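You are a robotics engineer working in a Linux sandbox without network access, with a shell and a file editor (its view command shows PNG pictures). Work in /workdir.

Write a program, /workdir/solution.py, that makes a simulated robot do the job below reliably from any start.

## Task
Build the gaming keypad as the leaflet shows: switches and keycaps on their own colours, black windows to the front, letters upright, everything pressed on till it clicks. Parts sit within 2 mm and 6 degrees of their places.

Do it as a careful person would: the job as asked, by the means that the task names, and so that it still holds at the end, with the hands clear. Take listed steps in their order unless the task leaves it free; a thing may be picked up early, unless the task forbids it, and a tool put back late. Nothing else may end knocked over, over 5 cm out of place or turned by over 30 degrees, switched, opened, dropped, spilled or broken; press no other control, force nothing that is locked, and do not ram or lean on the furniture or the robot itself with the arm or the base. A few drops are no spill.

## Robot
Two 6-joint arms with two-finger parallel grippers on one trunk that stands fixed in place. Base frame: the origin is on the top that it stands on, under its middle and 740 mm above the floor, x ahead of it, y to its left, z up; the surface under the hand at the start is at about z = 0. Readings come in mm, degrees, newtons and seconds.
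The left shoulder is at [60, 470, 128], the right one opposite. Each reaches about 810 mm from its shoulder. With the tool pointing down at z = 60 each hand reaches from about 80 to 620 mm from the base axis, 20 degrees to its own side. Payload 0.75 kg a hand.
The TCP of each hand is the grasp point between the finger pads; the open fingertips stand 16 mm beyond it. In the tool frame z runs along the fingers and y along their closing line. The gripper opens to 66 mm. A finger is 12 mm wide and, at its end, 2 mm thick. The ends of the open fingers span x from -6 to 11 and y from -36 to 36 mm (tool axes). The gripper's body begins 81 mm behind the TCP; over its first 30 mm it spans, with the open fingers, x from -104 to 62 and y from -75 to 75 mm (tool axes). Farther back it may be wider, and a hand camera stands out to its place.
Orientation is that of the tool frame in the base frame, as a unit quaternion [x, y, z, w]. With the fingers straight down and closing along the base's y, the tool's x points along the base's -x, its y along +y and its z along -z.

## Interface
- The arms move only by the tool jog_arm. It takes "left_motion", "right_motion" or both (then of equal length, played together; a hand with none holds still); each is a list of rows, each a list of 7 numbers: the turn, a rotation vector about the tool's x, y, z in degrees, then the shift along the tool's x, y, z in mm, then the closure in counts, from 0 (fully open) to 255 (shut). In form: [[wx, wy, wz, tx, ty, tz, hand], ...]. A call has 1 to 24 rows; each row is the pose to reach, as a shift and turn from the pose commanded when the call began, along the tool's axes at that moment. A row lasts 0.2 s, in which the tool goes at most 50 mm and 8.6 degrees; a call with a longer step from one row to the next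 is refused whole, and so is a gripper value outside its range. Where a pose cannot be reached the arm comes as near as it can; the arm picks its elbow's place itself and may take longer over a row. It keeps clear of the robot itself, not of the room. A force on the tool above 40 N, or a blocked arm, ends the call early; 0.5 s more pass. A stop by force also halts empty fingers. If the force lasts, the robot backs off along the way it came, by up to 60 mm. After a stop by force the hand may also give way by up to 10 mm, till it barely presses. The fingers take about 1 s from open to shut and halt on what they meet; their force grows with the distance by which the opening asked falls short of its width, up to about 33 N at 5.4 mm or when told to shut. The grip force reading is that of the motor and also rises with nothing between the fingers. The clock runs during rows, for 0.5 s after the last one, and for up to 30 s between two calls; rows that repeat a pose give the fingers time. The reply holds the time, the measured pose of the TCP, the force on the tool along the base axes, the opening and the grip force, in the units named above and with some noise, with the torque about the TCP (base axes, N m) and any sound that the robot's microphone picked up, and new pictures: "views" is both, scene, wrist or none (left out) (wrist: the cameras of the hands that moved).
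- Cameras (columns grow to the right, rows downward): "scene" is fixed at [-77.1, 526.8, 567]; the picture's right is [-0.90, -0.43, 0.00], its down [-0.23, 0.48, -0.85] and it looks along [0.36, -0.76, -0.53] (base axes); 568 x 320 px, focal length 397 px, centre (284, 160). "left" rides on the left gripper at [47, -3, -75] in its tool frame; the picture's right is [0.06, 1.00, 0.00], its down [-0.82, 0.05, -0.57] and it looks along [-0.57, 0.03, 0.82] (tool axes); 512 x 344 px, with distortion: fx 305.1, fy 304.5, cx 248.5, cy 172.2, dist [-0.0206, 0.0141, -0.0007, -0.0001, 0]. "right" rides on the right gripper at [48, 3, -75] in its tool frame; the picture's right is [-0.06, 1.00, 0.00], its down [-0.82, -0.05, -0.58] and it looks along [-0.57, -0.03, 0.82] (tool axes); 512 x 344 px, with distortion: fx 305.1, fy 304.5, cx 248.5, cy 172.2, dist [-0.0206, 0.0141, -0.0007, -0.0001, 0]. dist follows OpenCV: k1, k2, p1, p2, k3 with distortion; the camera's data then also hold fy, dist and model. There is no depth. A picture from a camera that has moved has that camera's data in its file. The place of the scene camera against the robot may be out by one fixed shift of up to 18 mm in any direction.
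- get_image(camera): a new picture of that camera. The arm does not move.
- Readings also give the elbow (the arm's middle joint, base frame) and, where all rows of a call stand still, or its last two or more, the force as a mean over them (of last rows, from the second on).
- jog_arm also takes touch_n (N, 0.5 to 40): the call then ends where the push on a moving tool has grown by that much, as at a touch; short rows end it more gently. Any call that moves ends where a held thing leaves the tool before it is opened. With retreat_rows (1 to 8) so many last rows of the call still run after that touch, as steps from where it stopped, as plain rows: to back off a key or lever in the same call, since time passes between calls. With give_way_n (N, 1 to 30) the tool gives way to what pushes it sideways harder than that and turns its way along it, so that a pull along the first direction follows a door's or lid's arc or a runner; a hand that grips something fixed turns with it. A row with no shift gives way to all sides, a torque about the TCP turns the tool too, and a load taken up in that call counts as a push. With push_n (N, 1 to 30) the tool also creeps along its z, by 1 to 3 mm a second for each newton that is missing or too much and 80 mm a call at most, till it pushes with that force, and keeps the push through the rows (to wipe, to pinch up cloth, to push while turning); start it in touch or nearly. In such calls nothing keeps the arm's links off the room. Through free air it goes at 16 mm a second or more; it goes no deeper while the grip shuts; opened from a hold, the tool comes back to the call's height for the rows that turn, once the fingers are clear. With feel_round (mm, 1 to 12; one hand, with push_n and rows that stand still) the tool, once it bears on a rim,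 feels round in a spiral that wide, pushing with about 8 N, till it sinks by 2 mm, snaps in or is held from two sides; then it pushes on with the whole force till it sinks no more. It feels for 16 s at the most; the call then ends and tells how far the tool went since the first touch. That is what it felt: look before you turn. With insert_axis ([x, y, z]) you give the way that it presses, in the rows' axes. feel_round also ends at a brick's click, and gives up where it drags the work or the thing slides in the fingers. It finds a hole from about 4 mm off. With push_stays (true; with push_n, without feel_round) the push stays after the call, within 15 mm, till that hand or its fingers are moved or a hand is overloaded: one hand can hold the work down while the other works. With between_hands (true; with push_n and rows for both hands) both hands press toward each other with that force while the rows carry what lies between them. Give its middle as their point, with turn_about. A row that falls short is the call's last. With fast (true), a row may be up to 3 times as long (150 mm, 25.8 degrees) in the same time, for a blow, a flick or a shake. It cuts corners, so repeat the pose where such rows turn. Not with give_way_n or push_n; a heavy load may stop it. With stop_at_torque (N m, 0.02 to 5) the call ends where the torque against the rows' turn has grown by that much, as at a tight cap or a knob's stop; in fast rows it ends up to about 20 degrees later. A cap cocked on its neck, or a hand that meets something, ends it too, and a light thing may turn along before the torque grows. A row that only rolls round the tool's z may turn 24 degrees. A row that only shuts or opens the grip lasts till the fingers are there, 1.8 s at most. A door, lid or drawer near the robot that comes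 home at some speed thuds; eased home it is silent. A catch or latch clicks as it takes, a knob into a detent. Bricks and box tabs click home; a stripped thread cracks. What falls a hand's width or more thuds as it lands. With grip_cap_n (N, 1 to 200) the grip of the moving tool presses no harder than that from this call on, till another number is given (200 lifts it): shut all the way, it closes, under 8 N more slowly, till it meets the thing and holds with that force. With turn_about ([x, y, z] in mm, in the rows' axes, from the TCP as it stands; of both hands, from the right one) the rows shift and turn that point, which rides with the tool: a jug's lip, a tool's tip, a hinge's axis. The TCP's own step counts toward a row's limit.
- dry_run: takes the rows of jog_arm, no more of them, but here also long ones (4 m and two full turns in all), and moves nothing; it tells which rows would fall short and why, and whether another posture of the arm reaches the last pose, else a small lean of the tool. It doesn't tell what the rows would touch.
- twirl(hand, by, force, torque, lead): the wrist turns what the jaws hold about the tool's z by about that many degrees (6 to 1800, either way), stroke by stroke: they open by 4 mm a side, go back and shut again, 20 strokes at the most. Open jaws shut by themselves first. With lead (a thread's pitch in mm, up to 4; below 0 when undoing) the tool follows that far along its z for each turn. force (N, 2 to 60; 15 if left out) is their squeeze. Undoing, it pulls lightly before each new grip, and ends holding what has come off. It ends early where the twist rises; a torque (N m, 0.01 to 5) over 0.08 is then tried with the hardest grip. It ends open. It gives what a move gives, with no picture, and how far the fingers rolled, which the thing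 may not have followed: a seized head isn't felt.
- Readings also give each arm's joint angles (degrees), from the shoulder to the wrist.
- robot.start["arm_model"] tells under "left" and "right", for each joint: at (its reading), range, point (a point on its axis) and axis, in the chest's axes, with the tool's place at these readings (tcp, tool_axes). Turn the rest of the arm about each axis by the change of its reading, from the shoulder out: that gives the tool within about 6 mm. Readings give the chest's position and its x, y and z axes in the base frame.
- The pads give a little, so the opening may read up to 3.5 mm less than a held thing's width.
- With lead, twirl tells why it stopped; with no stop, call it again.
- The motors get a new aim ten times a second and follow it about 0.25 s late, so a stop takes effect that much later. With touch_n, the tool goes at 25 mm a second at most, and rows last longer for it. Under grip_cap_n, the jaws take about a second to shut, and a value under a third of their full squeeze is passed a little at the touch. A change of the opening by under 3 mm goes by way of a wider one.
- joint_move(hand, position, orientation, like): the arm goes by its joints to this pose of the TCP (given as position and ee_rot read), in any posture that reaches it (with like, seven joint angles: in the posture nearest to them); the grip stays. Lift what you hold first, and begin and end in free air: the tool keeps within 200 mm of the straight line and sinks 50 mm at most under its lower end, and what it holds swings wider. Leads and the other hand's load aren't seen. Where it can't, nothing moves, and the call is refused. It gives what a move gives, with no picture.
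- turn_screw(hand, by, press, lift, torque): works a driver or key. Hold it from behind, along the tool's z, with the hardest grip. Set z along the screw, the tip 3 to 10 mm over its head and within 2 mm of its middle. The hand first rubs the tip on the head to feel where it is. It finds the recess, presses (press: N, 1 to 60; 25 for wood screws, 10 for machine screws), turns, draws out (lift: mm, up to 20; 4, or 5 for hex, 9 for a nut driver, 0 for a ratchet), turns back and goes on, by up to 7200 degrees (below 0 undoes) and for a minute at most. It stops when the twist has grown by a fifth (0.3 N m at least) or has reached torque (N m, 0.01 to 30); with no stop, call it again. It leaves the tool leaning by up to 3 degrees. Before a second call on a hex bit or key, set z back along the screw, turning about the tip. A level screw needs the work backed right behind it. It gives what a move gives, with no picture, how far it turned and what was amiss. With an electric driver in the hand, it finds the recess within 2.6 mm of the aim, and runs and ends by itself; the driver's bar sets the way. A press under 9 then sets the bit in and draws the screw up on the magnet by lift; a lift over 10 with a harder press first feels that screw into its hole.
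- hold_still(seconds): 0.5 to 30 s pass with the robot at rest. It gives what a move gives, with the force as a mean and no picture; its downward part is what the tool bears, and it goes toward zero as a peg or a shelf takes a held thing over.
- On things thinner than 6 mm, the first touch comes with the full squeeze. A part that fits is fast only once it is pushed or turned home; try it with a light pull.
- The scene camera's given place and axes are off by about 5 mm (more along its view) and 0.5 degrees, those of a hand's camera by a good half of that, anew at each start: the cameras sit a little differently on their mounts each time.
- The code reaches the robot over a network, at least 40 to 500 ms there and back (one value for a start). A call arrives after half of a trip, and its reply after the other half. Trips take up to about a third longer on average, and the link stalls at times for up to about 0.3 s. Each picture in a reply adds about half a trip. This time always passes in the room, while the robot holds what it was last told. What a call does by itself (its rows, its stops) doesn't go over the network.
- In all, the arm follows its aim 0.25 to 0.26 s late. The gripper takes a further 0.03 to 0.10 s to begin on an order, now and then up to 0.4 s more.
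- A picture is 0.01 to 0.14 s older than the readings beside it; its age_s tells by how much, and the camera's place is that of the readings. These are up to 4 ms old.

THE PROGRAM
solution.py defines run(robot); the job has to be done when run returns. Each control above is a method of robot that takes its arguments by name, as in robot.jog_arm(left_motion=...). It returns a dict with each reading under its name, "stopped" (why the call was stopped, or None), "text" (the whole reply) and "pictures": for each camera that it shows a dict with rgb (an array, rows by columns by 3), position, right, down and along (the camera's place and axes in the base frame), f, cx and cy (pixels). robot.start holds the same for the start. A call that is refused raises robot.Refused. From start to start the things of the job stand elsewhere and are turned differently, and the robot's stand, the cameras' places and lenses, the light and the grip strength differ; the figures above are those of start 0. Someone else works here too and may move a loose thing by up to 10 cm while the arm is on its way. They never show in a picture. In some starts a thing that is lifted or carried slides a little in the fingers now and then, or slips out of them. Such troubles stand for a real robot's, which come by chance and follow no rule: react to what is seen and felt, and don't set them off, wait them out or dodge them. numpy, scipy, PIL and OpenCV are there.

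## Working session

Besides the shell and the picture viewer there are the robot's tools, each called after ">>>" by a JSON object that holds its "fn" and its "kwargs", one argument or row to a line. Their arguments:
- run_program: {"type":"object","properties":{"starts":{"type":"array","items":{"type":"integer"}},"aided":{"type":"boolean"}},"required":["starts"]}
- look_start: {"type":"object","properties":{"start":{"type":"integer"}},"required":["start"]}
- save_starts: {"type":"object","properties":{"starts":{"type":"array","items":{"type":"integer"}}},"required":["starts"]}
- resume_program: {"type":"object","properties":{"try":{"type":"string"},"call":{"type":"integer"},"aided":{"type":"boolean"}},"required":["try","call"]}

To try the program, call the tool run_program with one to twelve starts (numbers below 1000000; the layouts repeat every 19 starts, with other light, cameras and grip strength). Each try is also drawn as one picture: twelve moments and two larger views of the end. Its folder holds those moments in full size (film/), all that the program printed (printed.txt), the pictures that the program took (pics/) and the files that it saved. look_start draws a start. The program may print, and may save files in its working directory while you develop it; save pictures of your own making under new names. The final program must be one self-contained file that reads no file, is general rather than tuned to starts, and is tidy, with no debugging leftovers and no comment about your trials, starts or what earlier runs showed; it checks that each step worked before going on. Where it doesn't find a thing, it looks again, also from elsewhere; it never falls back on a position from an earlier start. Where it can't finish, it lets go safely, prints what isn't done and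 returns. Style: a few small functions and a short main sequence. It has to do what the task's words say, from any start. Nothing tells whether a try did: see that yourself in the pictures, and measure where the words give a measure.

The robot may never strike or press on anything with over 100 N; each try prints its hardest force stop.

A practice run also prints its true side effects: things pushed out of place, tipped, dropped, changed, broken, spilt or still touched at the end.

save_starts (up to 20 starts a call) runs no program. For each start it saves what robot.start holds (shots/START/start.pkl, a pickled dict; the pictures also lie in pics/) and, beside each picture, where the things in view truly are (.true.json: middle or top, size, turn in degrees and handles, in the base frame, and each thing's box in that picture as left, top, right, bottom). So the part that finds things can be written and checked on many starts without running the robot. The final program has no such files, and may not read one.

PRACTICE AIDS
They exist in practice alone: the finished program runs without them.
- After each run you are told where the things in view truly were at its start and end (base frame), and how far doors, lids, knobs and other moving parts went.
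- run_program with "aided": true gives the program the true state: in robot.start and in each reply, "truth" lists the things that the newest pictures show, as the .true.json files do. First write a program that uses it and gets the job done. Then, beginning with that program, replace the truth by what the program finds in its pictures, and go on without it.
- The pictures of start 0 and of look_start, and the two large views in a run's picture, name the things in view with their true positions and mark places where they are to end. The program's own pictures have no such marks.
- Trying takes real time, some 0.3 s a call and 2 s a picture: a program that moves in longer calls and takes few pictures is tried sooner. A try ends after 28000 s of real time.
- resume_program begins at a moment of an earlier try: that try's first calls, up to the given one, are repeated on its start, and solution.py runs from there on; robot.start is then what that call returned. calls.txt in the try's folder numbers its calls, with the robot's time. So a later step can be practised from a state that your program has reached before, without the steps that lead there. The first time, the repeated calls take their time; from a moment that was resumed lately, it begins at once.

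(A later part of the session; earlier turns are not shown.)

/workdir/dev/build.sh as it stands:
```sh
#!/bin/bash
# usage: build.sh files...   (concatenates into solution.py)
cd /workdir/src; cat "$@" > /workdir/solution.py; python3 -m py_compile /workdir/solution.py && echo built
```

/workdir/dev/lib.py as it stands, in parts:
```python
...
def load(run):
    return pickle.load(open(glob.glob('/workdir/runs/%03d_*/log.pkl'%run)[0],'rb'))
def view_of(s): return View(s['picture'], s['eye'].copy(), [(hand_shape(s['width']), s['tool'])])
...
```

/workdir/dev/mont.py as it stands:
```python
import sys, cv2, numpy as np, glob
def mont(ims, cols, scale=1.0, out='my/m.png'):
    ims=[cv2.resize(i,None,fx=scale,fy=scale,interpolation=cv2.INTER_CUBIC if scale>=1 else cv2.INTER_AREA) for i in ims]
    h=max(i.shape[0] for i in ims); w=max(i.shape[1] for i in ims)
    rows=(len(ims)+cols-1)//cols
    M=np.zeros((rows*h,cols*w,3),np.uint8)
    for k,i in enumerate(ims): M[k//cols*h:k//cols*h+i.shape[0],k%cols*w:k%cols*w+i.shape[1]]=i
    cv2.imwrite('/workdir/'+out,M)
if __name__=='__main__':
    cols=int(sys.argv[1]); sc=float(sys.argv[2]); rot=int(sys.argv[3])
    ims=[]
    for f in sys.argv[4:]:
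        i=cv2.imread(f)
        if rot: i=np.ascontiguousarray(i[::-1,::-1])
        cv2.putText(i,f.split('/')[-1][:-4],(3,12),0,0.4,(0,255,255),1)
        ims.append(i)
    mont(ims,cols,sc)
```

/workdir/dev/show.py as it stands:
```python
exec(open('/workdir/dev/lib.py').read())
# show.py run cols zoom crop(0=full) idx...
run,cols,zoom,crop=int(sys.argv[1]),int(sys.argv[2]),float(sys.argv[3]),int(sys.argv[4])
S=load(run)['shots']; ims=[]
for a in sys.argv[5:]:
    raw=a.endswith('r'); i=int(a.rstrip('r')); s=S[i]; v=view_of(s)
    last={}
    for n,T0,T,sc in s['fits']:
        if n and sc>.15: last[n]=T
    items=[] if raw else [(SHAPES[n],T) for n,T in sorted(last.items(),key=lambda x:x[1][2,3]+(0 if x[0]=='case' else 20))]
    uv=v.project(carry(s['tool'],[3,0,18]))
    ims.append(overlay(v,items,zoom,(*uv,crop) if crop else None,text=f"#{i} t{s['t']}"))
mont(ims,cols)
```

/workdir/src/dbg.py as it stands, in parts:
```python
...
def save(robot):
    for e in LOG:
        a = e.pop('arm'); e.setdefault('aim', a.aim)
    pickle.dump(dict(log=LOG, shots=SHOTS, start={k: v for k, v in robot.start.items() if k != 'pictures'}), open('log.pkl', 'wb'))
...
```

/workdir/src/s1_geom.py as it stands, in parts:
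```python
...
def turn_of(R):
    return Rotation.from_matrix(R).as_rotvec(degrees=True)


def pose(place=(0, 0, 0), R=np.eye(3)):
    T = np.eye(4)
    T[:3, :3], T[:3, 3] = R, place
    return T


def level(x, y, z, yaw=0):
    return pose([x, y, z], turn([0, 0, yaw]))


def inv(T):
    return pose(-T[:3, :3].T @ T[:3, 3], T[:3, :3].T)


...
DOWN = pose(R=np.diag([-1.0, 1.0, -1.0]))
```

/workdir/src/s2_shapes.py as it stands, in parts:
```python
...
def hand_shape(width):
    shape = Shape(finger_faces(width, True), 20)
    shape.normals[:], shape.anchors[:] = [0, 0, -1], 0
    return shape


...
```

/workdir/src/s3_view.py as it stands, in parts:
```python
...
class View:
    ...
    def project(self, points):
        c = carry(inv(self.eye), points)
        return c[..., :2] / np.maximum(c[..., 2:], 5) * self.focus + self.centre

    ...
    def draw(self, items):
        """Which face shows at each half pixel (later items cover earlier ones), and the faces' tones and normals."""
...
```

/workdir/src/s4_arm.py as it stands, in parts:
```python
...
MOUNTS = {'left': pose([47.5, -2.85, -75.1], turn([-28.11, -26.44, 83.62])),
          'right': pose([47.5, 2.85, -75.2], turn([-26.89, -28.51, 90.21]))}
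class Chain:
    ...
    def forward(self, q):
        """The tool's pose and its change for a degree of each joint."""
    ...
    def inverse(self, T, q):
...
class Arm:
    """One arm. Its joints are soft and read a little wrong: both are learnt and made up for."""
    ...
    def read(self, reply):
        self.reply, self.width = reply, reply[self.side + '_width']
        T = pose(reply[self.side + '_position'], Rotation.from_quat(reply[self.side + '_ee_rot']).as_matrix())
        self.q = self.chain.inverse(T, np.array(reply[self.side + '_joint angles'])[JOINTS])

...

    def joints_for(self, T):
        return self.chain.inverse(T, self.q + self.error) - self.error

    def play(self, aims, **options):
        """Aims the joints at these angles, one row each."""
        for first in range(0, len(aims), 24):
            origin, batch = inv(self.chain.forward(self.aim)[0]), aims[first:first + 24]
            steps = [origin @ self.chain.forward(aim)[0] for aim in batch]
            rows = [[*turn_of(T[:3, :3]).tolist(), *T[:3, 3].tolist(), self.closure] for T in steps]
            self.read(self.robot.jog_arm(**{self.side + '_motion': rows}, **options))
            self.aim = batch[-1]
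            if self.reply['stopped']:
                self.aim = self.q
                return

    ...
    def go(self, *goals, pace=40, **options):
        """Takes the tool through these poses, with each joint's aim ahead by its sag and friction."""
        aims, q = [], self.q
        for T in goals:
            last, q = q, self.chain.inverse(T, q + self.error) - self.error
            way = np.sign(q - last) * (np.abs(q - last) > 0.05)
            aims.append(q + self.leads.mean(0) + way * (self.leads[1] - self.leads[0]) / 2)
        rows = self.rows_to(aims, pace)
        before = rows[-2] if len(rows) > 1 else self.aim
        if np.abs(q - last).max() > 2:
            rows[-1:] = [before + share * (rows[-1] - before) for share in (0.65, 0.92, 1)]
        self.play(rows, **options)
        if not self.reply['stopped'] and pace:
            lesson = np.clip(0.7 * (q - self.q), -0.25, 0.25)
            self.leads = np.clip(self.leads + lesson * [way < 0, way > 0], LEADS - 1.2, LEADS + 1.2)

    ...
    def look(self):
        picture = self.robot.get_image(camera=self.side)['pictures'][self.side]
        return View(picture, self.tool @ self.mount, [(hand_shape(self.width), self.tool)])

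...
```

View /workdir/my/m.png

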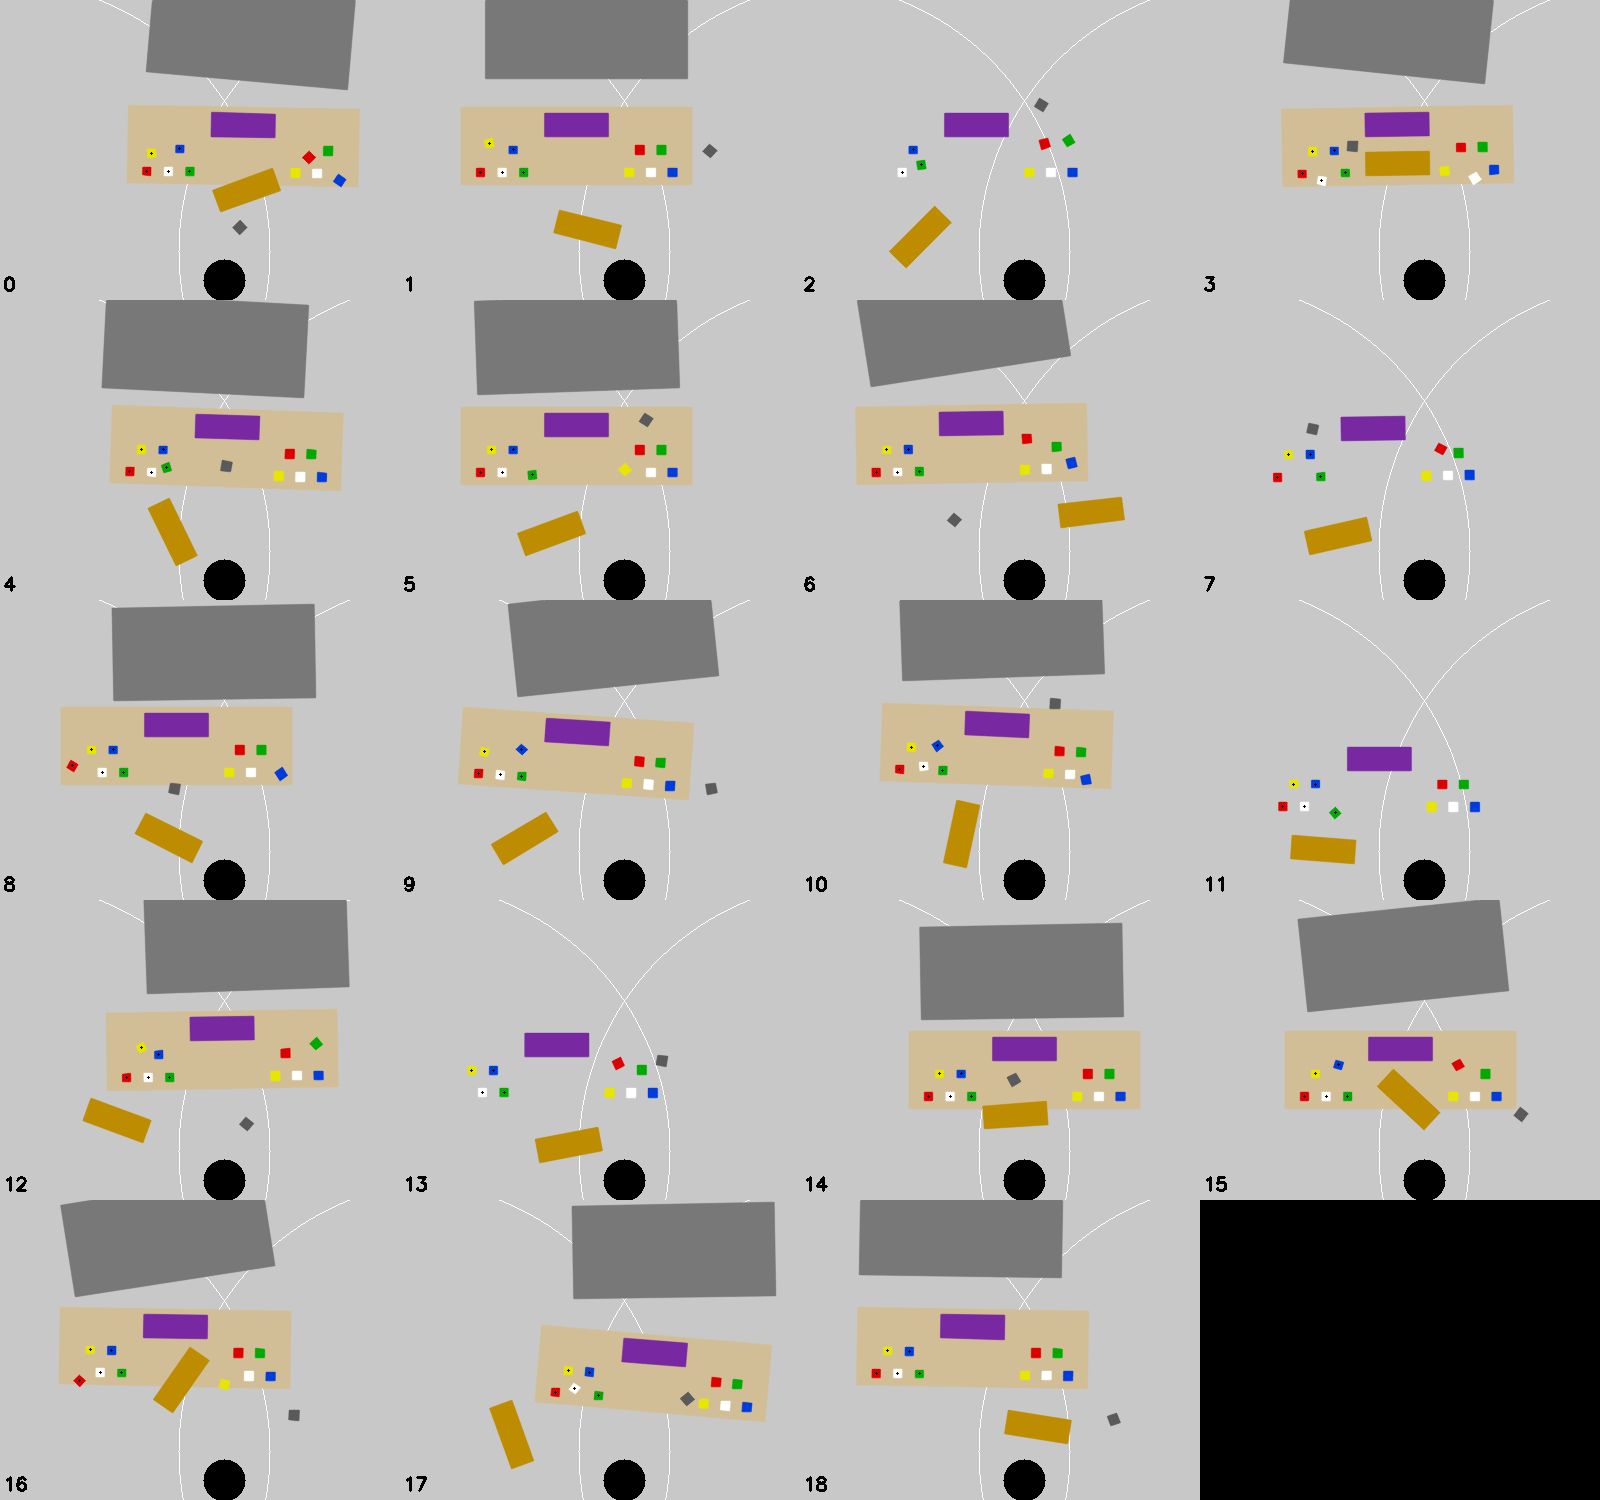

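```bash
cd /workdir/src
python3 - <<'E'
s=open('s4_arm.py').read()
a=s.index("    def joints_for(self"); b=s.index("    def play(self")
s=s[:a]+'''    def joints_for(self, T):
        q = self.chain.inverse(T, self.q + self.error) - self.error
        q[5] = (q[5] + 180) % 360 - 180
        return q

'''+s[b:]
s=s.replace("last, q = q, self.chain.inverse(T, q + self.error) - self.error","last, q = q, self.joints_for(T)")
open('s4_arm.py','w').write(s)
E
cat > x3.py <<'E'
def run(robot):
  try:
    L, R = Arm(robot, 'left'), Arm(robot, 'right')
    print(L.chain.range.tolist())
    R.go(level(230, -330, 200) @ DOWN)
    for A, ys in ((L, (90, 280)), (R, (-200, -10))):
        for x, y, yaw in ((160, ys[1], 0), (160, ys[0], 0), (290, ys[0], 180), (290, ys[1], 180)):
            A.go(level(x, y, 190, yaw) @ DOWN); A.look()
        if TEST:
          for yaw in (90, -90, 0, 180):
            A.go(level(200, 0, 100, yaw) @ DOWN)
            for z in (40, 100):
                rows = []
                for x in range(170, 50, -10):
                    D = inv(A.chain.forward(A.aim)[0]) @ level(x, 0, z, yaw) @ DOWN
                    rows.append([*turn_of(D[:3, :3]).tolist(), *D[:3, 3].tolist(), 0])
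                print(A.side, yaw, z, robot.dry_run(**{A.side + '_motion': rows})['text'][:330])
        A.go(level(230, 330 if A is L else -330, 200) @ DOWN)
  finally:
    save(robot)
TEST = 1
E
../dev/build.sh s[0-4]*.py dbg.py x3.py
```

```text
built
```

>>> {"fn": "run_program", "kwargs": {
  "starts": [10]
}}

```text
start 10: the program ran to its end; ended at 105 s after 52 calls; force stops 0; side effects: none; picture: runs/013_start10/film.png
truly, at the start (base frame, mm): keypad case middle [97.0, 131.0, 17.0], turned -12.0 degrees; red key switch middle [232.0, 260.0, 14.0], turned -92.0 degrees; yellow key switch middle [278.0, 236.0, 14.0], turned -92.0 degrees; green key switch middle [229.0, 170.0, 14.0], turned -92.0 degrees; blue key switch middle [281.0, 181.0, 14.0], turned 125.0 degrees; white key switch middle [238.0, 210.0, 14.0], turned -175.0 degrees; red keycap middle [269.0, -73.0, 11.0], turned -92.0 degrees; yellow keycap middle [223.0, -50.0, 11.0], turned -92.0 degrees; green keycap middle [267.0, -118.0, 11.0], turned -92.0 degrees; blue keycap middle [210.0, -128.0, 11.0], turned 101.0 degrees; white keycap middle [221.0, -95.0, 11.0], turned -92.0 degrees; keypad top frame middle [325.0, 57.0, 17.0], turned -92.0 degrees; volume knob middle [368.0, -64.0, 10.0], turned 87.0 degrees; small beige work board middle [281.0, 58.0, 7.0], turned -92.0 degrees; keypad leaflet middle [520.0, 47.0, 133.0], turned -88.0 degrees; red t-shirt middle [463.0, 412.0, 44.0]
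truly, at the end (base frame, mm): keypad case middle [97.0, 131.0, 17.0], turned -12.0 degrees; red key switch middle [232.0, 260.0, 14.0], turned -92.0 degrees; yellow key switch middle [278.0, 236.0, 14.0], turned -92.0 degrees; green key switch middle [229.0, 170.0, 14.0], turned -92.0 degrees; blue key switch middle [281.0, 181.0, 14.0], turned 125.0 degrees; white key switch middle [238.0, 210.0, 14.0], turned -175.0 degrees; red keycap middle [269.0, -73.0, 11.0], turned -92.0 degrees; yellow keycap middle [223.0, -50.0, 11.0], turned -92.0 degrees; green keycap middle [267.0, -118.0, 11.0], turned -92.0 degrees; blue keycap middle [210.0, -128.0, 11.0], turned 101.0 degrees; white keycap middle [221.0, -95.0, 11.0], turned -92.0 degrees; keypad top frame middle [325.0, 57.0, 17.0], turned -92.0 degrees; volume knob middle [368.0, -64.0, 10.0], turned 87.0 degrees; blue plug middle [229.0, -456.0, 6.0], turned 90.0 degrees; blue plug middle [229.0, -496.0, 6.0], turned 90.0 degrees; blue power lead middle [371.0, -476.0, 3.0]
: the arm would meet the robot's body; short by 10.0 mm and 0.0 degrees; no clear posture reaches the last pose from here; it does with the tool turned by [-11.0, 11.0, 0.0] degrees about the base axes)
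left 0 100 every row is in reach
left 180 40 left hand would fall short: row 8, 9, 10, 11, 12 (row 8: the arm would meet the robot's body; short by 11.0 mm and 0.0 degrees; no clear posture reaches the last pose from here; it does with the tool turned by [-30.0, 0.0, 0.0] degrees about the base axes)
left 180 100 left hand would fall short: row 10, 11, 12 (row 10: the arm would meet the robot's body; short by 12.0 mm and 0.0 degrees; no clear posture reaches the last pose from here; it does with the tool turned by [0.0, 15.0, 0.0] degrees about the base axes)
right 90 40 right hand would fall short: row 9, 10, 11, 12 (row 9: the arm would meet the robot's body; short by 4.0 mm and 0.0 degrees; no clear posture reaches the last pose from here)
right 90 100 right hand would fall short: row 12 (row 12: the arm would meet the robot's body; short by 8.0 mm and 0.0 degrees; no clear posture reaches the last pose from here; it does with the tool turned by [-11.0, 11.0, 0.0] degrees about the base axes)
right -90 40 right hand would fall short: row 9, 10, 11, 12 (row 9: the arm would meet the robot's body; short by 4.0 mm and 1.0 degrees; no clear posture reaches the last pose from here)
right -90 100 right hand would fall short: row 10, 11, 12 (row 10: joint 6 at its end (1 is at the shoulder); short by 12.0 mm and 1.0 degrees; no clear posture reaches the last pose from here; it does with the tool turned by [0.0, 15.0, 0.0] degrees about the base axes)
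right 0 40 right hand would fall short: row 12 (row 12: the arm would meet the robot's body; short by 10.0 mm and 0.0 degrees; no clear posture reaches the last pose from here; it does with the tool turned by [-15.0, 0.0, 0.0] degrees about the base axes)
right 0 100 every row is in reach
right 180 40 right hand would fall short: row 8, 9, 10, 11, 12 (row 8: the arm would meet the robot's body; short by 13.0 mm and 0.0 degrees; no clear posture reaches the last pose from here; it does with the tool turned by [30.0, 0.0, 0.0] degrees about the base axes)
right 180 100 right hand would fall short: row 10, 11, 12 (row 10: the arm would meet the robot's body; short by 12.0 mm and 0.0 degrees; no clear posture reaches the last pose from here; it does with the tool turned by [0.0, 15.0, 0.0] degrees about the base axes)
```

```bash
cd /workdir; cut -c1-260 runs/013*/printed.txt | head -12; python3 dev/show.py 13 3 1 0 0 1 2 3 4 5 6 7
```

```text
[[-175.0, 175.0], [-104.0, 70.0], [2.0, 178.0], [-175.0, 175.0], [-105.0, 126.0], [-175.0, 175.0]]
left 90 40 left hand would fall short: row 9, 10, 11, 12 (row 9: the arm would meet the robot's body; short by 4.0 mm and 1.0 degrees; no clear posture reaches the last pose from here)
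left 90 100 left hand would fall short: row 10, 11, 12 (row 10: joint 6 at its end (1 is at the shoulder); short by 12.0 mm and 1.0 degrees; no clear posture reaches the last pose from here; it does with the tool turned by [-11.0, 11.0, 0.0] degrees about the 
left -90 40 left hand would fall short: row 9, 10, 11, 12 (row 9: the arm would meet the robot's body; short by 4.0 mm and 0.0 degrees; no clear posture reaches the last pose from here)
left -90 100 left hand would fall short: row 12 (row 12: the arm would meet the robot's body; short by 8.0 mm and 0.0 degrees; no clear posture reaches the last pose from here; it does with the tool turned by [0.0, 15.0, 0.0] degrees about the base axes)
left 0 40 left hand would fall short: row 12 (row 12: the arm would meet the robot's body; short by 10.0 mm and 0.0 degrees; no clear posture reaches the last pose from here; it does with the tool turned by [-11.0, 11.0, 0.0] degrees about the base axes)
left 0 100 every row is in reach
left 180 40 left hand would fall short: row 8, 9, 10, 11, 12 (row 8: the arm would meet the robot's body; short by 11.0 mm and 0.0 degrees; no clear posture reaches the last pose from here; it does with the tool turned by [-30.0, 0.0, 0.0] degrees about the ba
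left 180 100 left hand would fall short: row 10, 11, 12 (row 10: the arm would meet the robot's body; short by 12.0 mm and 0.0 degrees; no clear posture reaches the last pose from here; it does with the tool turned by [0.0, 15.0, 0.0] degrees about the base ax
right 90 40 right hand would fall short: row 9, 10, 11, 12 (row 9: the arm would meet the robot's body; short by 4.0 mm and 0.0 degrees; no clear posture reaches the last pose from here)
right 90 100 right hand would fall short: row 12 (row 12: the arm would meet the robot's body; short by 8.0 mm and 0.0 degrees; no clear posture reaches the last pose from here; it does with the tool turned by [-11.0, 11.0, 0.0] degrees about the base axes)
right -90 40 right hand would fall short: row 9, 10, 11, 12 (row 9: the arm would meet the robot's body; short by 4.0 mm and 1.0 degrees; no clear posture reaches the last pose from here)
```

View /workdir/my/m.png

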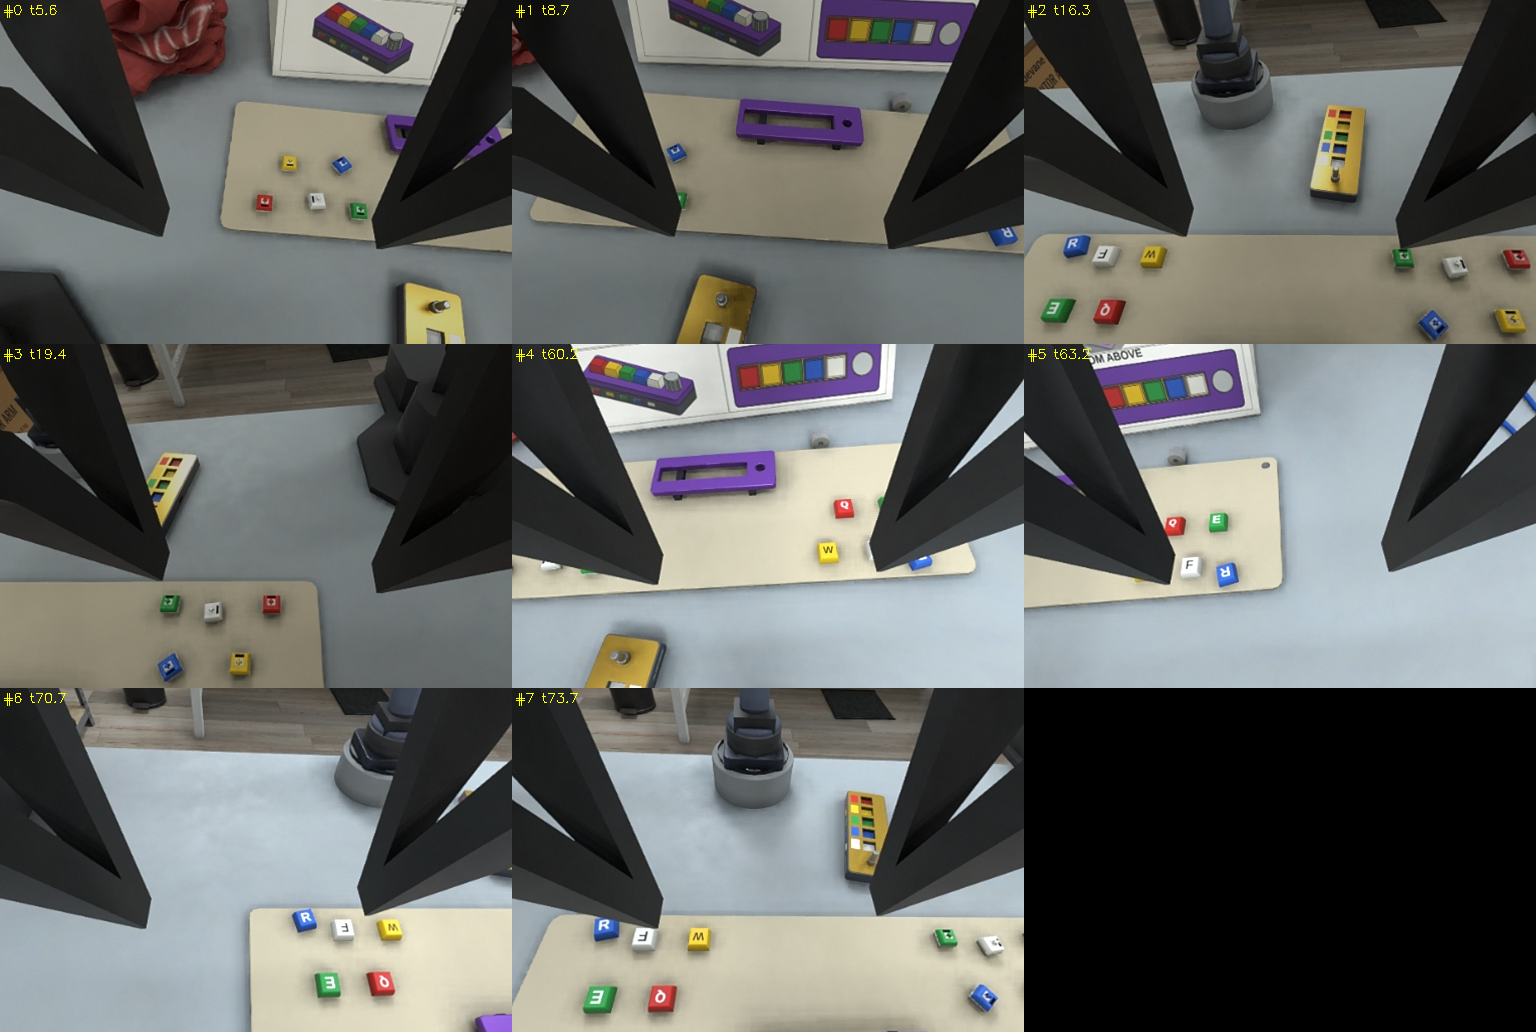

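```bash
cd /workdir; cat > dev/cover.py <<'E'
exec(open('dev/lib.py').read())
s=load(13)['shots'][0]; v=view_of(s)
X,Y=np.mgrid[40:400:10,-300:400:10]; P=np.c_[X.ravel(),Y.ravel(),np.full(X.size,10)]
ok=(np.hypot(P[:,0],P[:,1])>70)&(np.hypot(P[:,0]-60,P[:,1]-470)>140)
masks={}
for side in MOUNTS:
    v.eye=MOUNTS[side]; masks[side]=v.draw([(hand_shape(66),pose())])[0][::2,::2]==0
def cov(side,x,y,z,yaw):
    v.eye=level(x,y,z,yaw)@DOWN@MOUNTS[side]; good=np.linalg.norm(P-v.eye[:3,3],axis=1)<400
    for d in ([16,0,0],[-16,0,0],[0,16,0],[0,-16,0]):
        uv=v.project(P+d).astype(int); ins=((uv>=3)&(uv<[509,341])).all(1); uv[~ins]=0
        good&=ins&masks[side][uv[:,1],uv[:,0]]
    return good
def show(C):
    n=sum(cov(*c).astype(int) for c in C); print(C,'unseen',((n==0)&ok).sum(),'once',((n==1)&ok).sum(),'of',ok.sum())
    return n
show([(s,x,y,190,w) for s,ys in(('left',(90,280)),('right',(-200,-10))) for x,w in((160,0),(290,180)) for y in ys])
cands=[(s,x,y*sg,z,w) for s,sg in(('left',1),('right',-1)) for x in range(130,311,30) for y in range(-20,341,40) for z in(200,) for w in (0,180) if np.hypot(x-60,470-y)<540 and np.hypot(x-60,470-y)>200]
M=np.array([cov(*c)&ok for c in cands]); rng=np.random.default_rng(0); best=None
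for rep in range(30):
    S=list(rng.choice(len(cands),8))
    for it in range(4):
        for i in range(8):
            n=M[S[:i]+S[i+1:]].sum(0); S[i]=int((M@np.where(n==0,1,np.where(n==1,.25,0))).argmax())
    n=M[S].sum(0); c=((n==0)&ok).sum()+.25*((n==1)&ok).sum()
    if best is None or c<best[0]: best=(c,sorted(cands[i] for i in S))
n=show(best[1])
for row in n.reshape(X.shape)[::-2,::-1]: print(''.join(map(str,row)))
E
python3 dev/cover.py
```

```text
[('left', 160, 90, 190, 0), ('left', 160, 280, 190, 0), ('left', 290, 90, 190, 180), ('left', 290, 280, 190, 180), ('right', 160, -200, 190, 0), ('right', 160, -10, 190, 0), ('right', 290, -200, 190, 180), ('right', 290, -10, 190, 180)] unseen 26 once 934 of 2423
[('left', 130, 140, 200, 180), ('left', 130, 180, 200, 0), ('left', 160, 260, 200, 0), ('left', 280, 220, 200, 180), ('right', 160, -180, 200, 0), ('right', 160, 20, 200, 0), ('right', 250, -220, 200, 180), ('right', 310, -140, 200, 180)] unseen 36 once 804 of 2423
0001111111111111111111111011111111111111111111221111111111111111111100
1111111111111222222222223322221111111111111122222222111111111111111111
1111111122222222222222222222222222211111111112222221111111111111111111
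0111111222222222222222221122222222111111111111222211111111111111111111
0011111122222222222222211112222221122222222222233222222222211111111110
0001111112222222222222211111333322333222222222222222222222222222222211
1111222222333333333333222222233223333322222222211222222222222222222111
1111122222233333333332222222222233333332111333222233333333333332222111
1111122222222333444442222222213433223333212223222233333444443222221111
2111111111222333344444444433322221112333343334444444444444433222222222
2222222111233333334444444433333211222233433344443334444444333322222222
2222222223333333334444444443333222222234322333333333344443333332222221
2221111122222222222222222222111111111111011111112222233322222222111121
0011111122222222222233333332211111111111222221111111222222222222211111
0000000222222222222222222222221111111112222222211112222222222222221111
0000002222222222222222222222222111111111222222221222222222222222222111
0000012222222111222222222222222211110000111112223222222222222211111111
0000011111111111112222222222111111000000000000022211111111111111111111
```

```bash
cd /workdir/src; sed -i 's/^TEST = 1/TEST = 0/' x3.py; ../dev/build.sh s[0-4]*.py dbg.py x3.py
```

```text
built
```

>>> {"fn": "run_program", "kwargs": {
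  "starts": [19,21,27,35,36,30]
}}

```text
start 19: the program ran to its end; ended at 44 s after 23 calls; force stops 0; side effects: none; picture: runs/014_start19/film.png
truly, at the start (base frame, mm): keypad case middle [188.0, -46.0, 20.0], turned -70.0 degrees; yellow key switch middle [265.0, 152.0, 14.0], turned -85.0 degrees; blue key switch middle [274.0, 93.0, 14.0], turned -91.0 degrees; red keycap middle [257.0, -176.0, 11.0], turned -136.0 degrees; yellow keycap middle [224.0, -148.0, 11.0], turned -91.0 degrees; green keycap middle [270.0, -216.0, 11.0], turned -91.0 degrees; blue keycap middle [208.0, -240.0, 11.0], turned 57.0 degrees; white keycap middle [223.0, -193.0, 11.0], turned -91.0 degrees; keypad top frame middle [324.0, -39.0, 17.0], turned -91.0 degrees; volume knob middle [110.0, -32.0, 8.0], turned 43.0 degrees; small beige work board middle [280.0, -39.0, 7.0], turned -91.0 degrees; keypad leaflet middle [513.0, -55.0, 133.0], turned -95.0 degrees; blue power lead middle [371.0, -576.0, 3.0]; red t-shirt middle [463.0, 313.0, 44.0]; yellow power lead middle [409.0, -652.0, 3.0]; modular power supply middle [310.0, -755.0, 76.0], turned -90.0 degrees
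truly, at the end (base frame, mm): keypad case middle [188.0, -46.0, 20.0], turned -70.0 degrees; red key switch middle [228.0, 162.0, 14.0], turned -91.0 degrees; yellow key switch middle [265.0, 152.0, 14.0], turned -85.0 degrees; green key switch middle [227.0, 72.0, 14.0], turned -91.0 degrees; blue key switch middle [274.0, 93.0, 14.0], turned -91.0 degrees; white key switch middle [227.0, 117.0, 14.0], turned -91.0 degrees; red keycap middle [257.0, -176.0, 11.0], turned -136.0 degrees; yellow keycap middle [224.0, -148.0, 11.0], turned -91.0 degrees; green keycap middle [270.0, -216.0, 11.0], turned -91.0 degrees; blue keycap middle [208.0, -240.0, 11.0], turned 57.0 degrees; white keycap middle [223.0, -193.0, 11.0], turned -91.0 degrees; keypad top frame middle [324.0, -39.0, 17.0], turned -91.0 degrees; volume knob middle [110.0, -32.0, 8.0], turned 43.0 degrees; red t-shirt middle [463.0, 313.0, 44.0]; blue plug middle [229.0, -556.0, 6.0], turned 90.0 degrees; blue power lead middle [371.0, -576.0, 3.0]
[[-175.0, 175.0], [-104.0, 70.0], [2.0, 178.0], [-175.0, 175.0], [-105.0, 126.0], [-175.0, 175.0]]

start 21: the program ran to its end; ended at 49 s after 23 calls; force stops 0; side effects: none; picture: runs/014_start21/film.png
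truly, at the start (base frame, mm): keypad case middle [91.0, 217.0, 17.0], turned -45.0 degrees; red key switch middle [225.0, 300.0, 14.0], turned -90.0 degrees; yellow key switch middle [272.0, 277.0, 14.0], turned -90.0 degrees; green key switch middle [241.0, 215.0, 14.0], turned 9.0 degrees; blue key switch middle [272.0, 232.0, 14.0], turned -90.0 degrees; white key switch middle [225.0, 255.0, 14.0], turned -90.0 degrees; red keycap middle [285.0, -42.0, 11.0], turned 16.0 degrees; yellow keycap middle [225.0, -10.0, 11.0], turned -90.0 degrees; green keycap middle [291.0, -92.0, 11.0], turned -148.0 degrees; blue keycap middle [225.0, -100.0, 11.0], turned -90.0 degrees; white keycap middle [225.0, -55.0, 11.0], turned -90.0 degrees; keypad top frame middle [324.0, 100.0, 17.0], turned -90.0 degrees; volume knob middle [366.0, -35.0, 11.0], turned -120.0 degrees; small beige work board middle [280.0, 100.0, 7.0], turned -90.0 degrees; keypad leaflet middle [493.0, 102.0, 133.0], turned -92.0 degrees; red t-shirt middle [463.0, 462.0, 44.0]
truly, at the end (base frame, mm): keypad case middle [91.0, 217.0, 17.0], turned -45.0 degrees; red key switch middle [225.0, 300.0, 14.0], turned -90.0 degrees; yellow key switch middle [272.0, 277.0, 14.0], turned -90.0 degrees; green key switch middle [241.0, 215.0, 14.0], turned 9.0 degrees; blue key switch middle [272.0, 232.0, 14.0], turned -90.0 degrees; white key switch middle [225.0, 255.0, 14.0], turned -90.0 degrees; red keycap middle [285.0, -42.0, 11.0], turned 16.0 degrees; yellow keycap middle [225.0, -10.0, 11.0], turned -90.0 degrees; green keycap middle [291.0, -92.0, 11.0], turned -148.0 degrees; blue keycap middle [225.0, -100.0, 11.0], turned -90.0 degrees; white keycap middle [225.0, -55.0, 11.0], turned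 -90.0 degrees; keypad top frame middle [324.0, 100.0, 17.0], turned -90.0 degrees; volume knob middle [366.0, -35.0, 11.0], turned -120.0 degrees; blue plug middle [229.0, -406.0, 6.0], turned 90.0 degrees; blue plug middle [229.0, -446.0, 6.0], turned 90.0 degrees; yellow plug middle [229.0, -482.0, 6.0], turned 90.0 degrees
[[-175.0, 175.0], [-104.0, 70.0], [2.0, 178.0], [-175.0, 175.0], [-105.0, 126.0], [-175.0, 175.0]]

start 27: the program ran to its end; ended at 46 s after 23 calls; force stops 0; side effects: none; picture: runs/014_start27/film.png
truly, at the start (base frame, mm): keypad case middle [89.0, 116.0, 17.0], turned 63.0 degrees; red key switch middle [239.0, 317.0, 14.0], turned -120.0 degrees; yellow key switch middle [272.0, 277.0, 14.0], turned -90.0 degrees; green key switch middle [225.0, 210.0, 14.0], turned -90.0 degrees; blue key switch middle [272.0, 232.0, 14.0], turned -90.0 degrees; white key switch middle [225.0, 255.0, 14.0], turned -90.0 degrees; red keycap middle [272.0, -32.0, 11.0], turned -90.0 degrees; yellow keycap middle [225.0, -10.0, 11.0], turned -90.0 degrees; green keycap middle [272.0, -77.0, 11.0], turned -90.0 degrees; blue keycap middle [222.0, -118.0, 11.0], turned 35.0 degrees; white keycap middle [225.0, -55.0, 11.0], turned -90.0 degrees; keypad top frame middle [324.0, 100.0, 17.0], turned -90.0 degrees; volume knob middle [191.0, 104.0, 11.0], turned -100.0 degrees; keypad leaflet middle [475.0, 22.0, 133.0], turned -89.0 degrees; red t-shirt middle [463.0, 462.0, 44.0]; small beige work board middle [280.0, 100.0, 7.0], turned -90.0 degrees
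truly, at the end (base frame, mm): keypad case middle [89.0, 116.0, 17.0], turned 63.0 degrees; red key switch middle [239.0, 317.0, 14.0], turned -120.0 degrees; yellow key switch middle [272.0, 277.0, 14.0], turned -90.0 degrees; green key switch middle [225.0, 210.0, 14.0], turned -90.0 degrees; blue key switch middle [272.0, 232.0, 14.0], turned -90.0 degrees; white key switch middle [225.0, 255.0, 14.0], turned -90.0 degrees; red keycap middle [272.0, -32.0, 11.0], turned -90.0 degrees; yellow keycap middle [225.0, -10.0, 11.0], turned -90.0 degrees; green keycap middle [272.0, -77.0, 11.0], turned -90.0 degrees; blue keycap middle [222.0, -118.0, 11.0], turned 35.0 degrees; white keycap middle [225.0, -55.0, 11.0], turned -90.0 degrees; keypad top frame middle [324.0, 100.0, 17.0], turned -90.0 degrees; volume knob middle [191.0, 104.0, 11.0], turned -100.0 degrees; blue plug middle [229.0, -406.0, 6.0], turned 90.0 degrees; blue plug middle [229.0, -446.0, 6.0], turned 90.0 degrees; yellow plug middle [229.0, -482.0, 6.0], turned 90.0 degrees
[[-175.0, 175.0], [-104.0, 70.0], [2.0, 178.0], [-175.0, 175.0], [-105.0, 126.0], [-175.0, 175.0]]

start 35: the program ran to its end; ended at 44 s after 23 calls; force stops 0; side effects: none; picture: runs/014_start35/film.png
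truly, at the start (base frame, mm): keypad case middle [209.0, 90.0, 22.0], turned -35.0 degrees; red key switch middle [208.0, 302.0, 14.0], turned -43.0 degrees; yellow key switch middle [272.0, 280.0, 14.0], turned -91.0 degrees; green key switch middle [224.0, 214.0, 14.0], turned -91.0 degrees; blue key switch middle [271.0, 235.0, 14.0], turned -91.0 degrees; white key switch middle [225.0, 259.0, 14.0], turned -91.0 degrees; red keycap middle [266.0, -29.0, 11.0], turned -91.0 degrees; yellow keycap middle [200.0, 0.0, 11.0], turned -105.0 degrees; green keycap middle [265.0, -74.0, 11.0], turned -91.0 degrees; blue keycap middle [217.0, -96.0, 11.0], turned -91.0 degrees; white keycap middle [218.0, -51.0, 11.0], turned -91.0 degrees; keypad top frame middle [321.0, 102.0, 17.0], turned -91.0 degrees; volume knob middle [136.0, -145.0, 8.0], turned -3.0 degrees; small beige work board middle [277.0, 103.0, 7.0], turned -91.0 degrees; keypad leaflet middle [511.0, 118.0, 133.0], turned -81.0 degrees; red t-shirt middle [463.0, 463.0, 44.0]
truly, at the end (base frame, mm): keypad case middle [209.0, 90.0, 22.0], turned -35.0 degrees; red key switch middle [208.0, 302.0, 14.0], turned -43.0 degrees; yellow key switch middle [272.0, 280.0, 14.0], turned -91.0 degrees; green key switch middle [224.0, 214.0, 14.0], turned -91.0 degrees; blue key switch middle [271.0, 235.0, 14.0], turned -91.0 degrees; white key switch middle [225.0, 259.0, 14.0], turned -91.0 degrees; red keycap middle [266.0, -29.0, 11.0], turned -91.0 degrees; yellow keycap middle [200.0, 0.0, 11.0], turned -105.0 degrees; green keycap middle [265.0, -74.0, 11.0], turned -91.0 degrees; blue keycap middle [217.0, -96.0, 11.0], turned -91.0 degrees; white keycap middle [218.0, -51.0, 11.0], turned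 -91.0 degrees; keypad top frame middle [321.0, 102.0, 17.0], turned -91.0 degrees; volume knob middle [136.0, -145.0, 8.0], turned -3.0 degrees; blue plug middle [229.0, -406.0, 6.0], turned 90.0 degrees; blue plug middle [229.0, -446.0, 6.0], turned 90.0 degrees; yellow plug middle [229.0, -482.0, 6.0], turned 90.0 degrees
[[-175.0, 175.0], [-104.0, 70.0], [2.0, 178.0], [-175.0, 175.0], [-105.0, 126.0], [-175.0, 175.0]]

start 36: the program ran to its end; ended at 45 s after 23 calls; force stops 0; side effects: none; picture: runs/014_start36/film.png
truly, at the start (base frame, mm): keypad case middle [96.0, 235.0, 17.0], turned -160.0 degrees; red key switch middle [184.0, 144.0, 14.0], turned -95.0 degrees; yellow key switch middle [229.0, 117.0, 14.0], turned -95.0 degrees; green key switch middle [177.0, 54.0, 14.0], turned -95.0 degrees; blue key switch middle [226.0, 73.0, 14.0], turned -95.0 degrees; white key switch middle [192.0, 104.0, 14.0], turned -126.0 degrees; red keycap middle [205.0, -191.0, 11.0], turned -95.0 degrees; yellow keycap middle [160.0, -165.0, 11.0], turned -95.0 degrees; green keycap middle [201.0, -235.0, 11.0], turned -95.0 degrees; blue keycap middle [153.0, -255.0, 11.0], turned -95.0 degrees; white keycap middle [156.0, -210.0, 11.0], turned -95.0 degrees; keypad top frame middle [267.0, -63.0, 17.0], turned -95.0 degrees; volume knob middle [170.0, -131.0, 14.0], turned -141.0 degrees; keypad leaflet middle [479.0, -103.0, 133.0], turned -89.0 degrees; small beige work board middle [223.0, -60.0, 7.0], turned -95.0 degrees; red t-shirt middle [413.0, 312.0, 44.0]
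truly, at the end (base frame, mm): keypad case middle [96.0, 235.0, 17.0], turned -160.0 degrees; red key switch middle [184.0, 144.0, 14.0], turned -95.0 degrees; yellow key switch middle [229.0, 117.0, 14.0], turned -95.0 degrees; green key switch middle [177.0, 54.0, 14.0], turned -95.0 degrees; blue key switch middle [226.0, 73.0, 14.0], turned -95.0 degrees; white key switch middle [192.0, 104.0, 14.0], turned -126.0 degrees; red keycap middle [205.0, -191.0, 11.0], turned -95.0 degrees; yellow keycap middle [160.0, -165.0, 11.0], turned -95.0 degrees; green keycap middle [201.0, -235.0, 11.0], turned -95.0 degrees; blue keycap middle [153.0, -255.0, 11.0], turned -95.0 degrees; white keycap middle [156.0, -210.0, 11.0], turned -95.0 degrees; keypad top frame middle [267.0, -63.0, 17.0], turned -95.0 degrees; volume knob middle [170.0, -131.0, 14.0], turned -141.0 degrees; red t-shirt middle [413.0, 312.0, 44.0]; blue power lead middle [321.0, -576.0, 3.0]; small beige work board middle [223.0, -60.0, 7.0], turned -95.0 degrees
[[-175.0, 175.0], [-104.0, 70.0], [2.0, 178.0], [-175.0, 175.0], [-105.0, 126.0], [-175.0, 175.0]]

start 30: the program ran to its end; ended at 47 s after 23 calls; force stops 0; side effects: none; picture: runs/014_start30/film.png
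truly, at the start (base frame, mm): keypad case middle [65.0, 211.0, 17.0], turned 86.0 degrees; red key switch middle [154.0, 295.0, 14.0], turned -90.0 degrees; yellow key switch middle [201.0, 272.0, 14.0], turned -90.0 degrees; green key switch middle [141.0, 186.0, 14.0], turned -48.0 degrees; blue key switch middle [201.0, 227.0, 14.0], turned -90.0 degrees; white key switch middle [154.0, 250.0, 14.0], turned -90.0 degrees; red keycap middle [200.0, -37.0, 11.0], turned -90.0 degrees; yellow keycap middle [153.0, -15.0, 11.0], turned -90.0 degrees; green keycap middle [200.0, -82.0, 11.0], turned -90.0 degrees; blue keycap middle [153.0, -105.0, 11.0], turned -90.0 degrees; white keycap middle [153.0, -60.0, 11.0], turned -90.0 degrees; keypad top frame middle [253.0, 94.0, 17.0], turned -90.0 degrees; yellow power lead middle [358.0, -502.0, 3.0]; blue power lead middle [321.0, -426.0, 3.0]; modular power supply middle [260.0, -605.0, 76.0], turned -90.0 degrees; red t-shirt middle [413.0, 462.0, 44.0]
truly, at the end (base frame, mm): keypad case middle [65.0, 211.0, 17.0], turned 86.0 degrees; red key switch middle [154.0, 295.0, 14.0], turned -90.0 degrees; yellow key switch middle [201.0, 272.0, 14.0], turned -90.0 degrees; green key switch middle [141.0, 186.0, 14.0], turned -48.0 degrees; blue key switch middle [201.0, 227.0, 14.0], turned -90.0 degrees; white key switch middle [154.0, 250.0, 14.0], turned -90.0 degrees; red keycap middle [200.0, -37.0, 11.0], turned -90.0 degrees; yellow keycap middle [153.0, -15.0, 11.0], turned -90.0 degrees; green keycap middle [200.0, -82.0, 11.0], turned -90.0 degrees; blue keycap middle [153.0, -105.0, 11.0], turned -90.0 degrees; white keycap middle [153.0, -60.0, 11.0], turned -90.0 degrees; keypad top frame middle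 [253.0, 94.0, 17.0], turned -90.0 degrees; blue power lead middle [321.0, -426.0, 3.0]; red t-shirt middle [413.0, 462.0, 44.0]; yellow power lead middle [358.0, -502.0, 3.0]; small beige work board middle [209.0, 94.0, 7.0], turned -90.0 degrees
[[-175.0, 175.0], [-104.0, 70.0], [2.0, 178.0], [-175.0, 175.0], [-105.0, 126.0], [-175.0, 175.0]]
```

```bash
cd /workdir; ls runs; python3 - <<'E'
exec(open('dev/lib.py').read())
ims=[]
for r in range(14,20):
    S=load(r)['shots']
    for i in (0,2,4,7): ims.append(np.ascontiguousarray(S[i]['picture']['rgb'][::-1,::-1,::-1]))
mont(ims,4,.75)
E
```

```text
002_start1
003_start3
004_start3
005_start3
006_start3
007_start3
008_start3
009_start3
010_start3
011_start3
012_start3
013_start10
014_start19
014_start21
014_start27
014_start30
014_start35
014_start36Traceback (most recent call last):
  File "<stdin>", line 4, in <module>
  File "<string>", line 8, in load
IndexError: list index out of range
```

View /workdir/my/m.png

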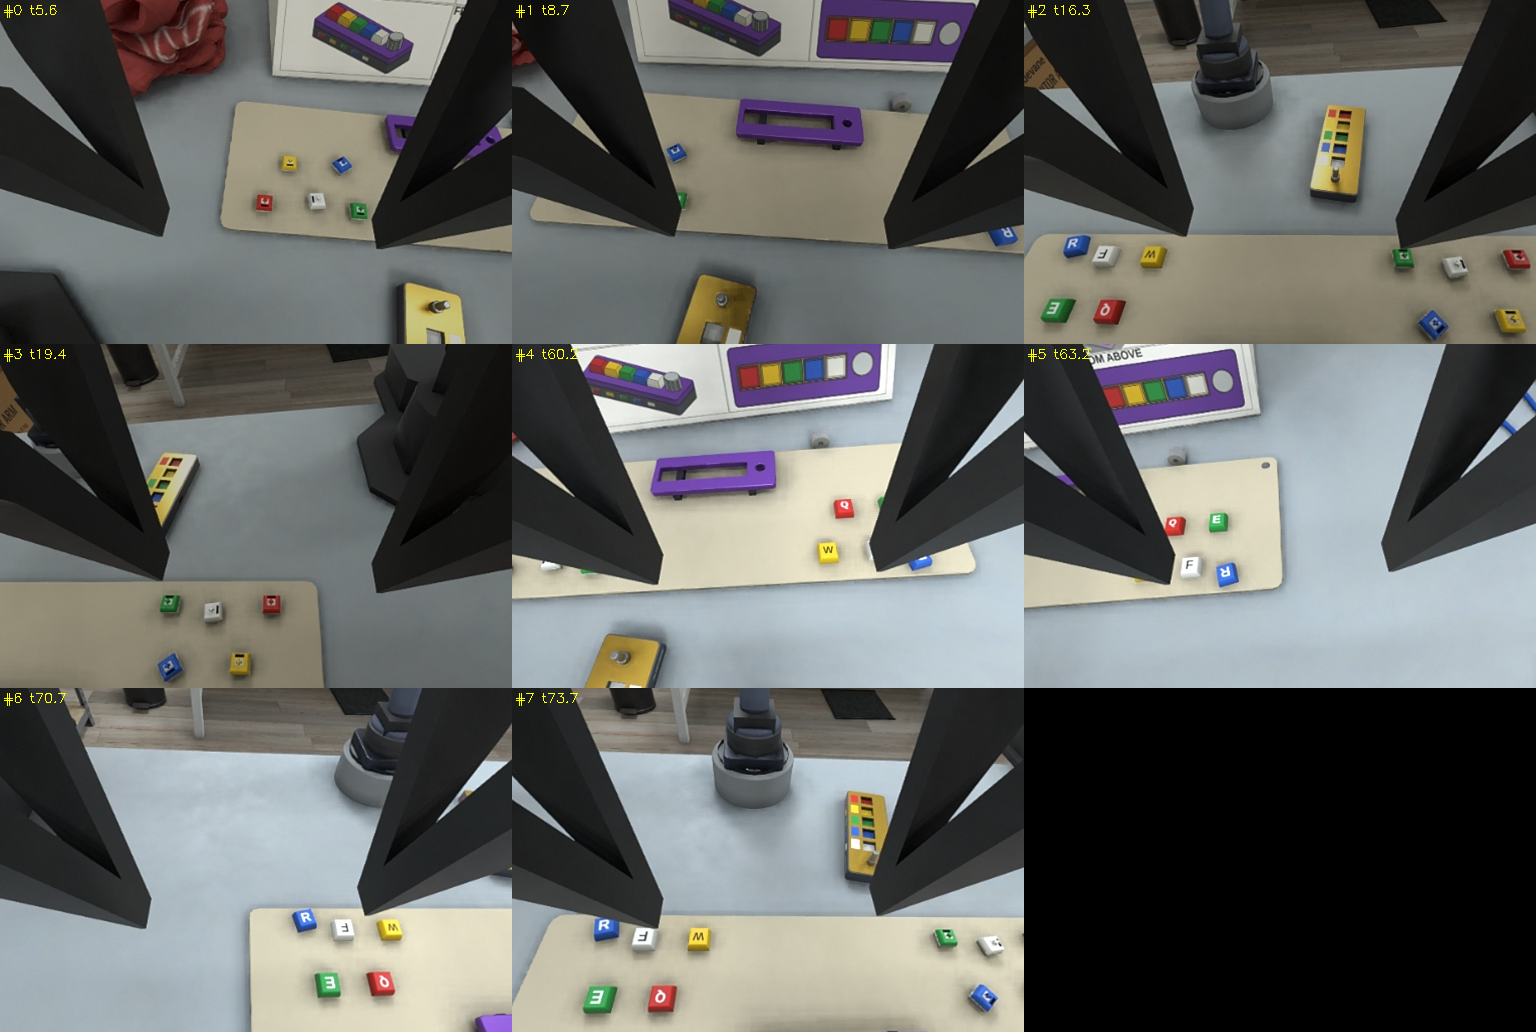

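```bash
cd /workdir; python3 - <<'E'
s=open('dev/lib.py').read()
s=s.replace("""    return pickle.load(open(glob.glob('/workdir/runs/%03d_*/log.pkl'%run)[0],'rb'))""","""    r,_,st=str(run).partition(':')
    return pickle.load(open(glob.glob('/workdir/runs/%03d_start%s/log.pkl'%(int(r),st or '*'))[0],'rb'))""")
open('dev/lib.py','w').write(s)
s=open('dev/show.py').read().replace("int(sys.argv[1])","sys.argv[1]"); open('dev/show.py','w').write(s)
exec(open('dev/lib.py').read())
ims=[]
for r in (19,21,27,35,36,30):
    S=load(f'14:{r}')['shots']
    for i in (0,2,4,7): ims.append(np.ascontiguousarray(S[i]['picture']['rgb'][::-1,::-1,::-1]))
mont(ims,4,.75)
E
```

```text
(no output)
```

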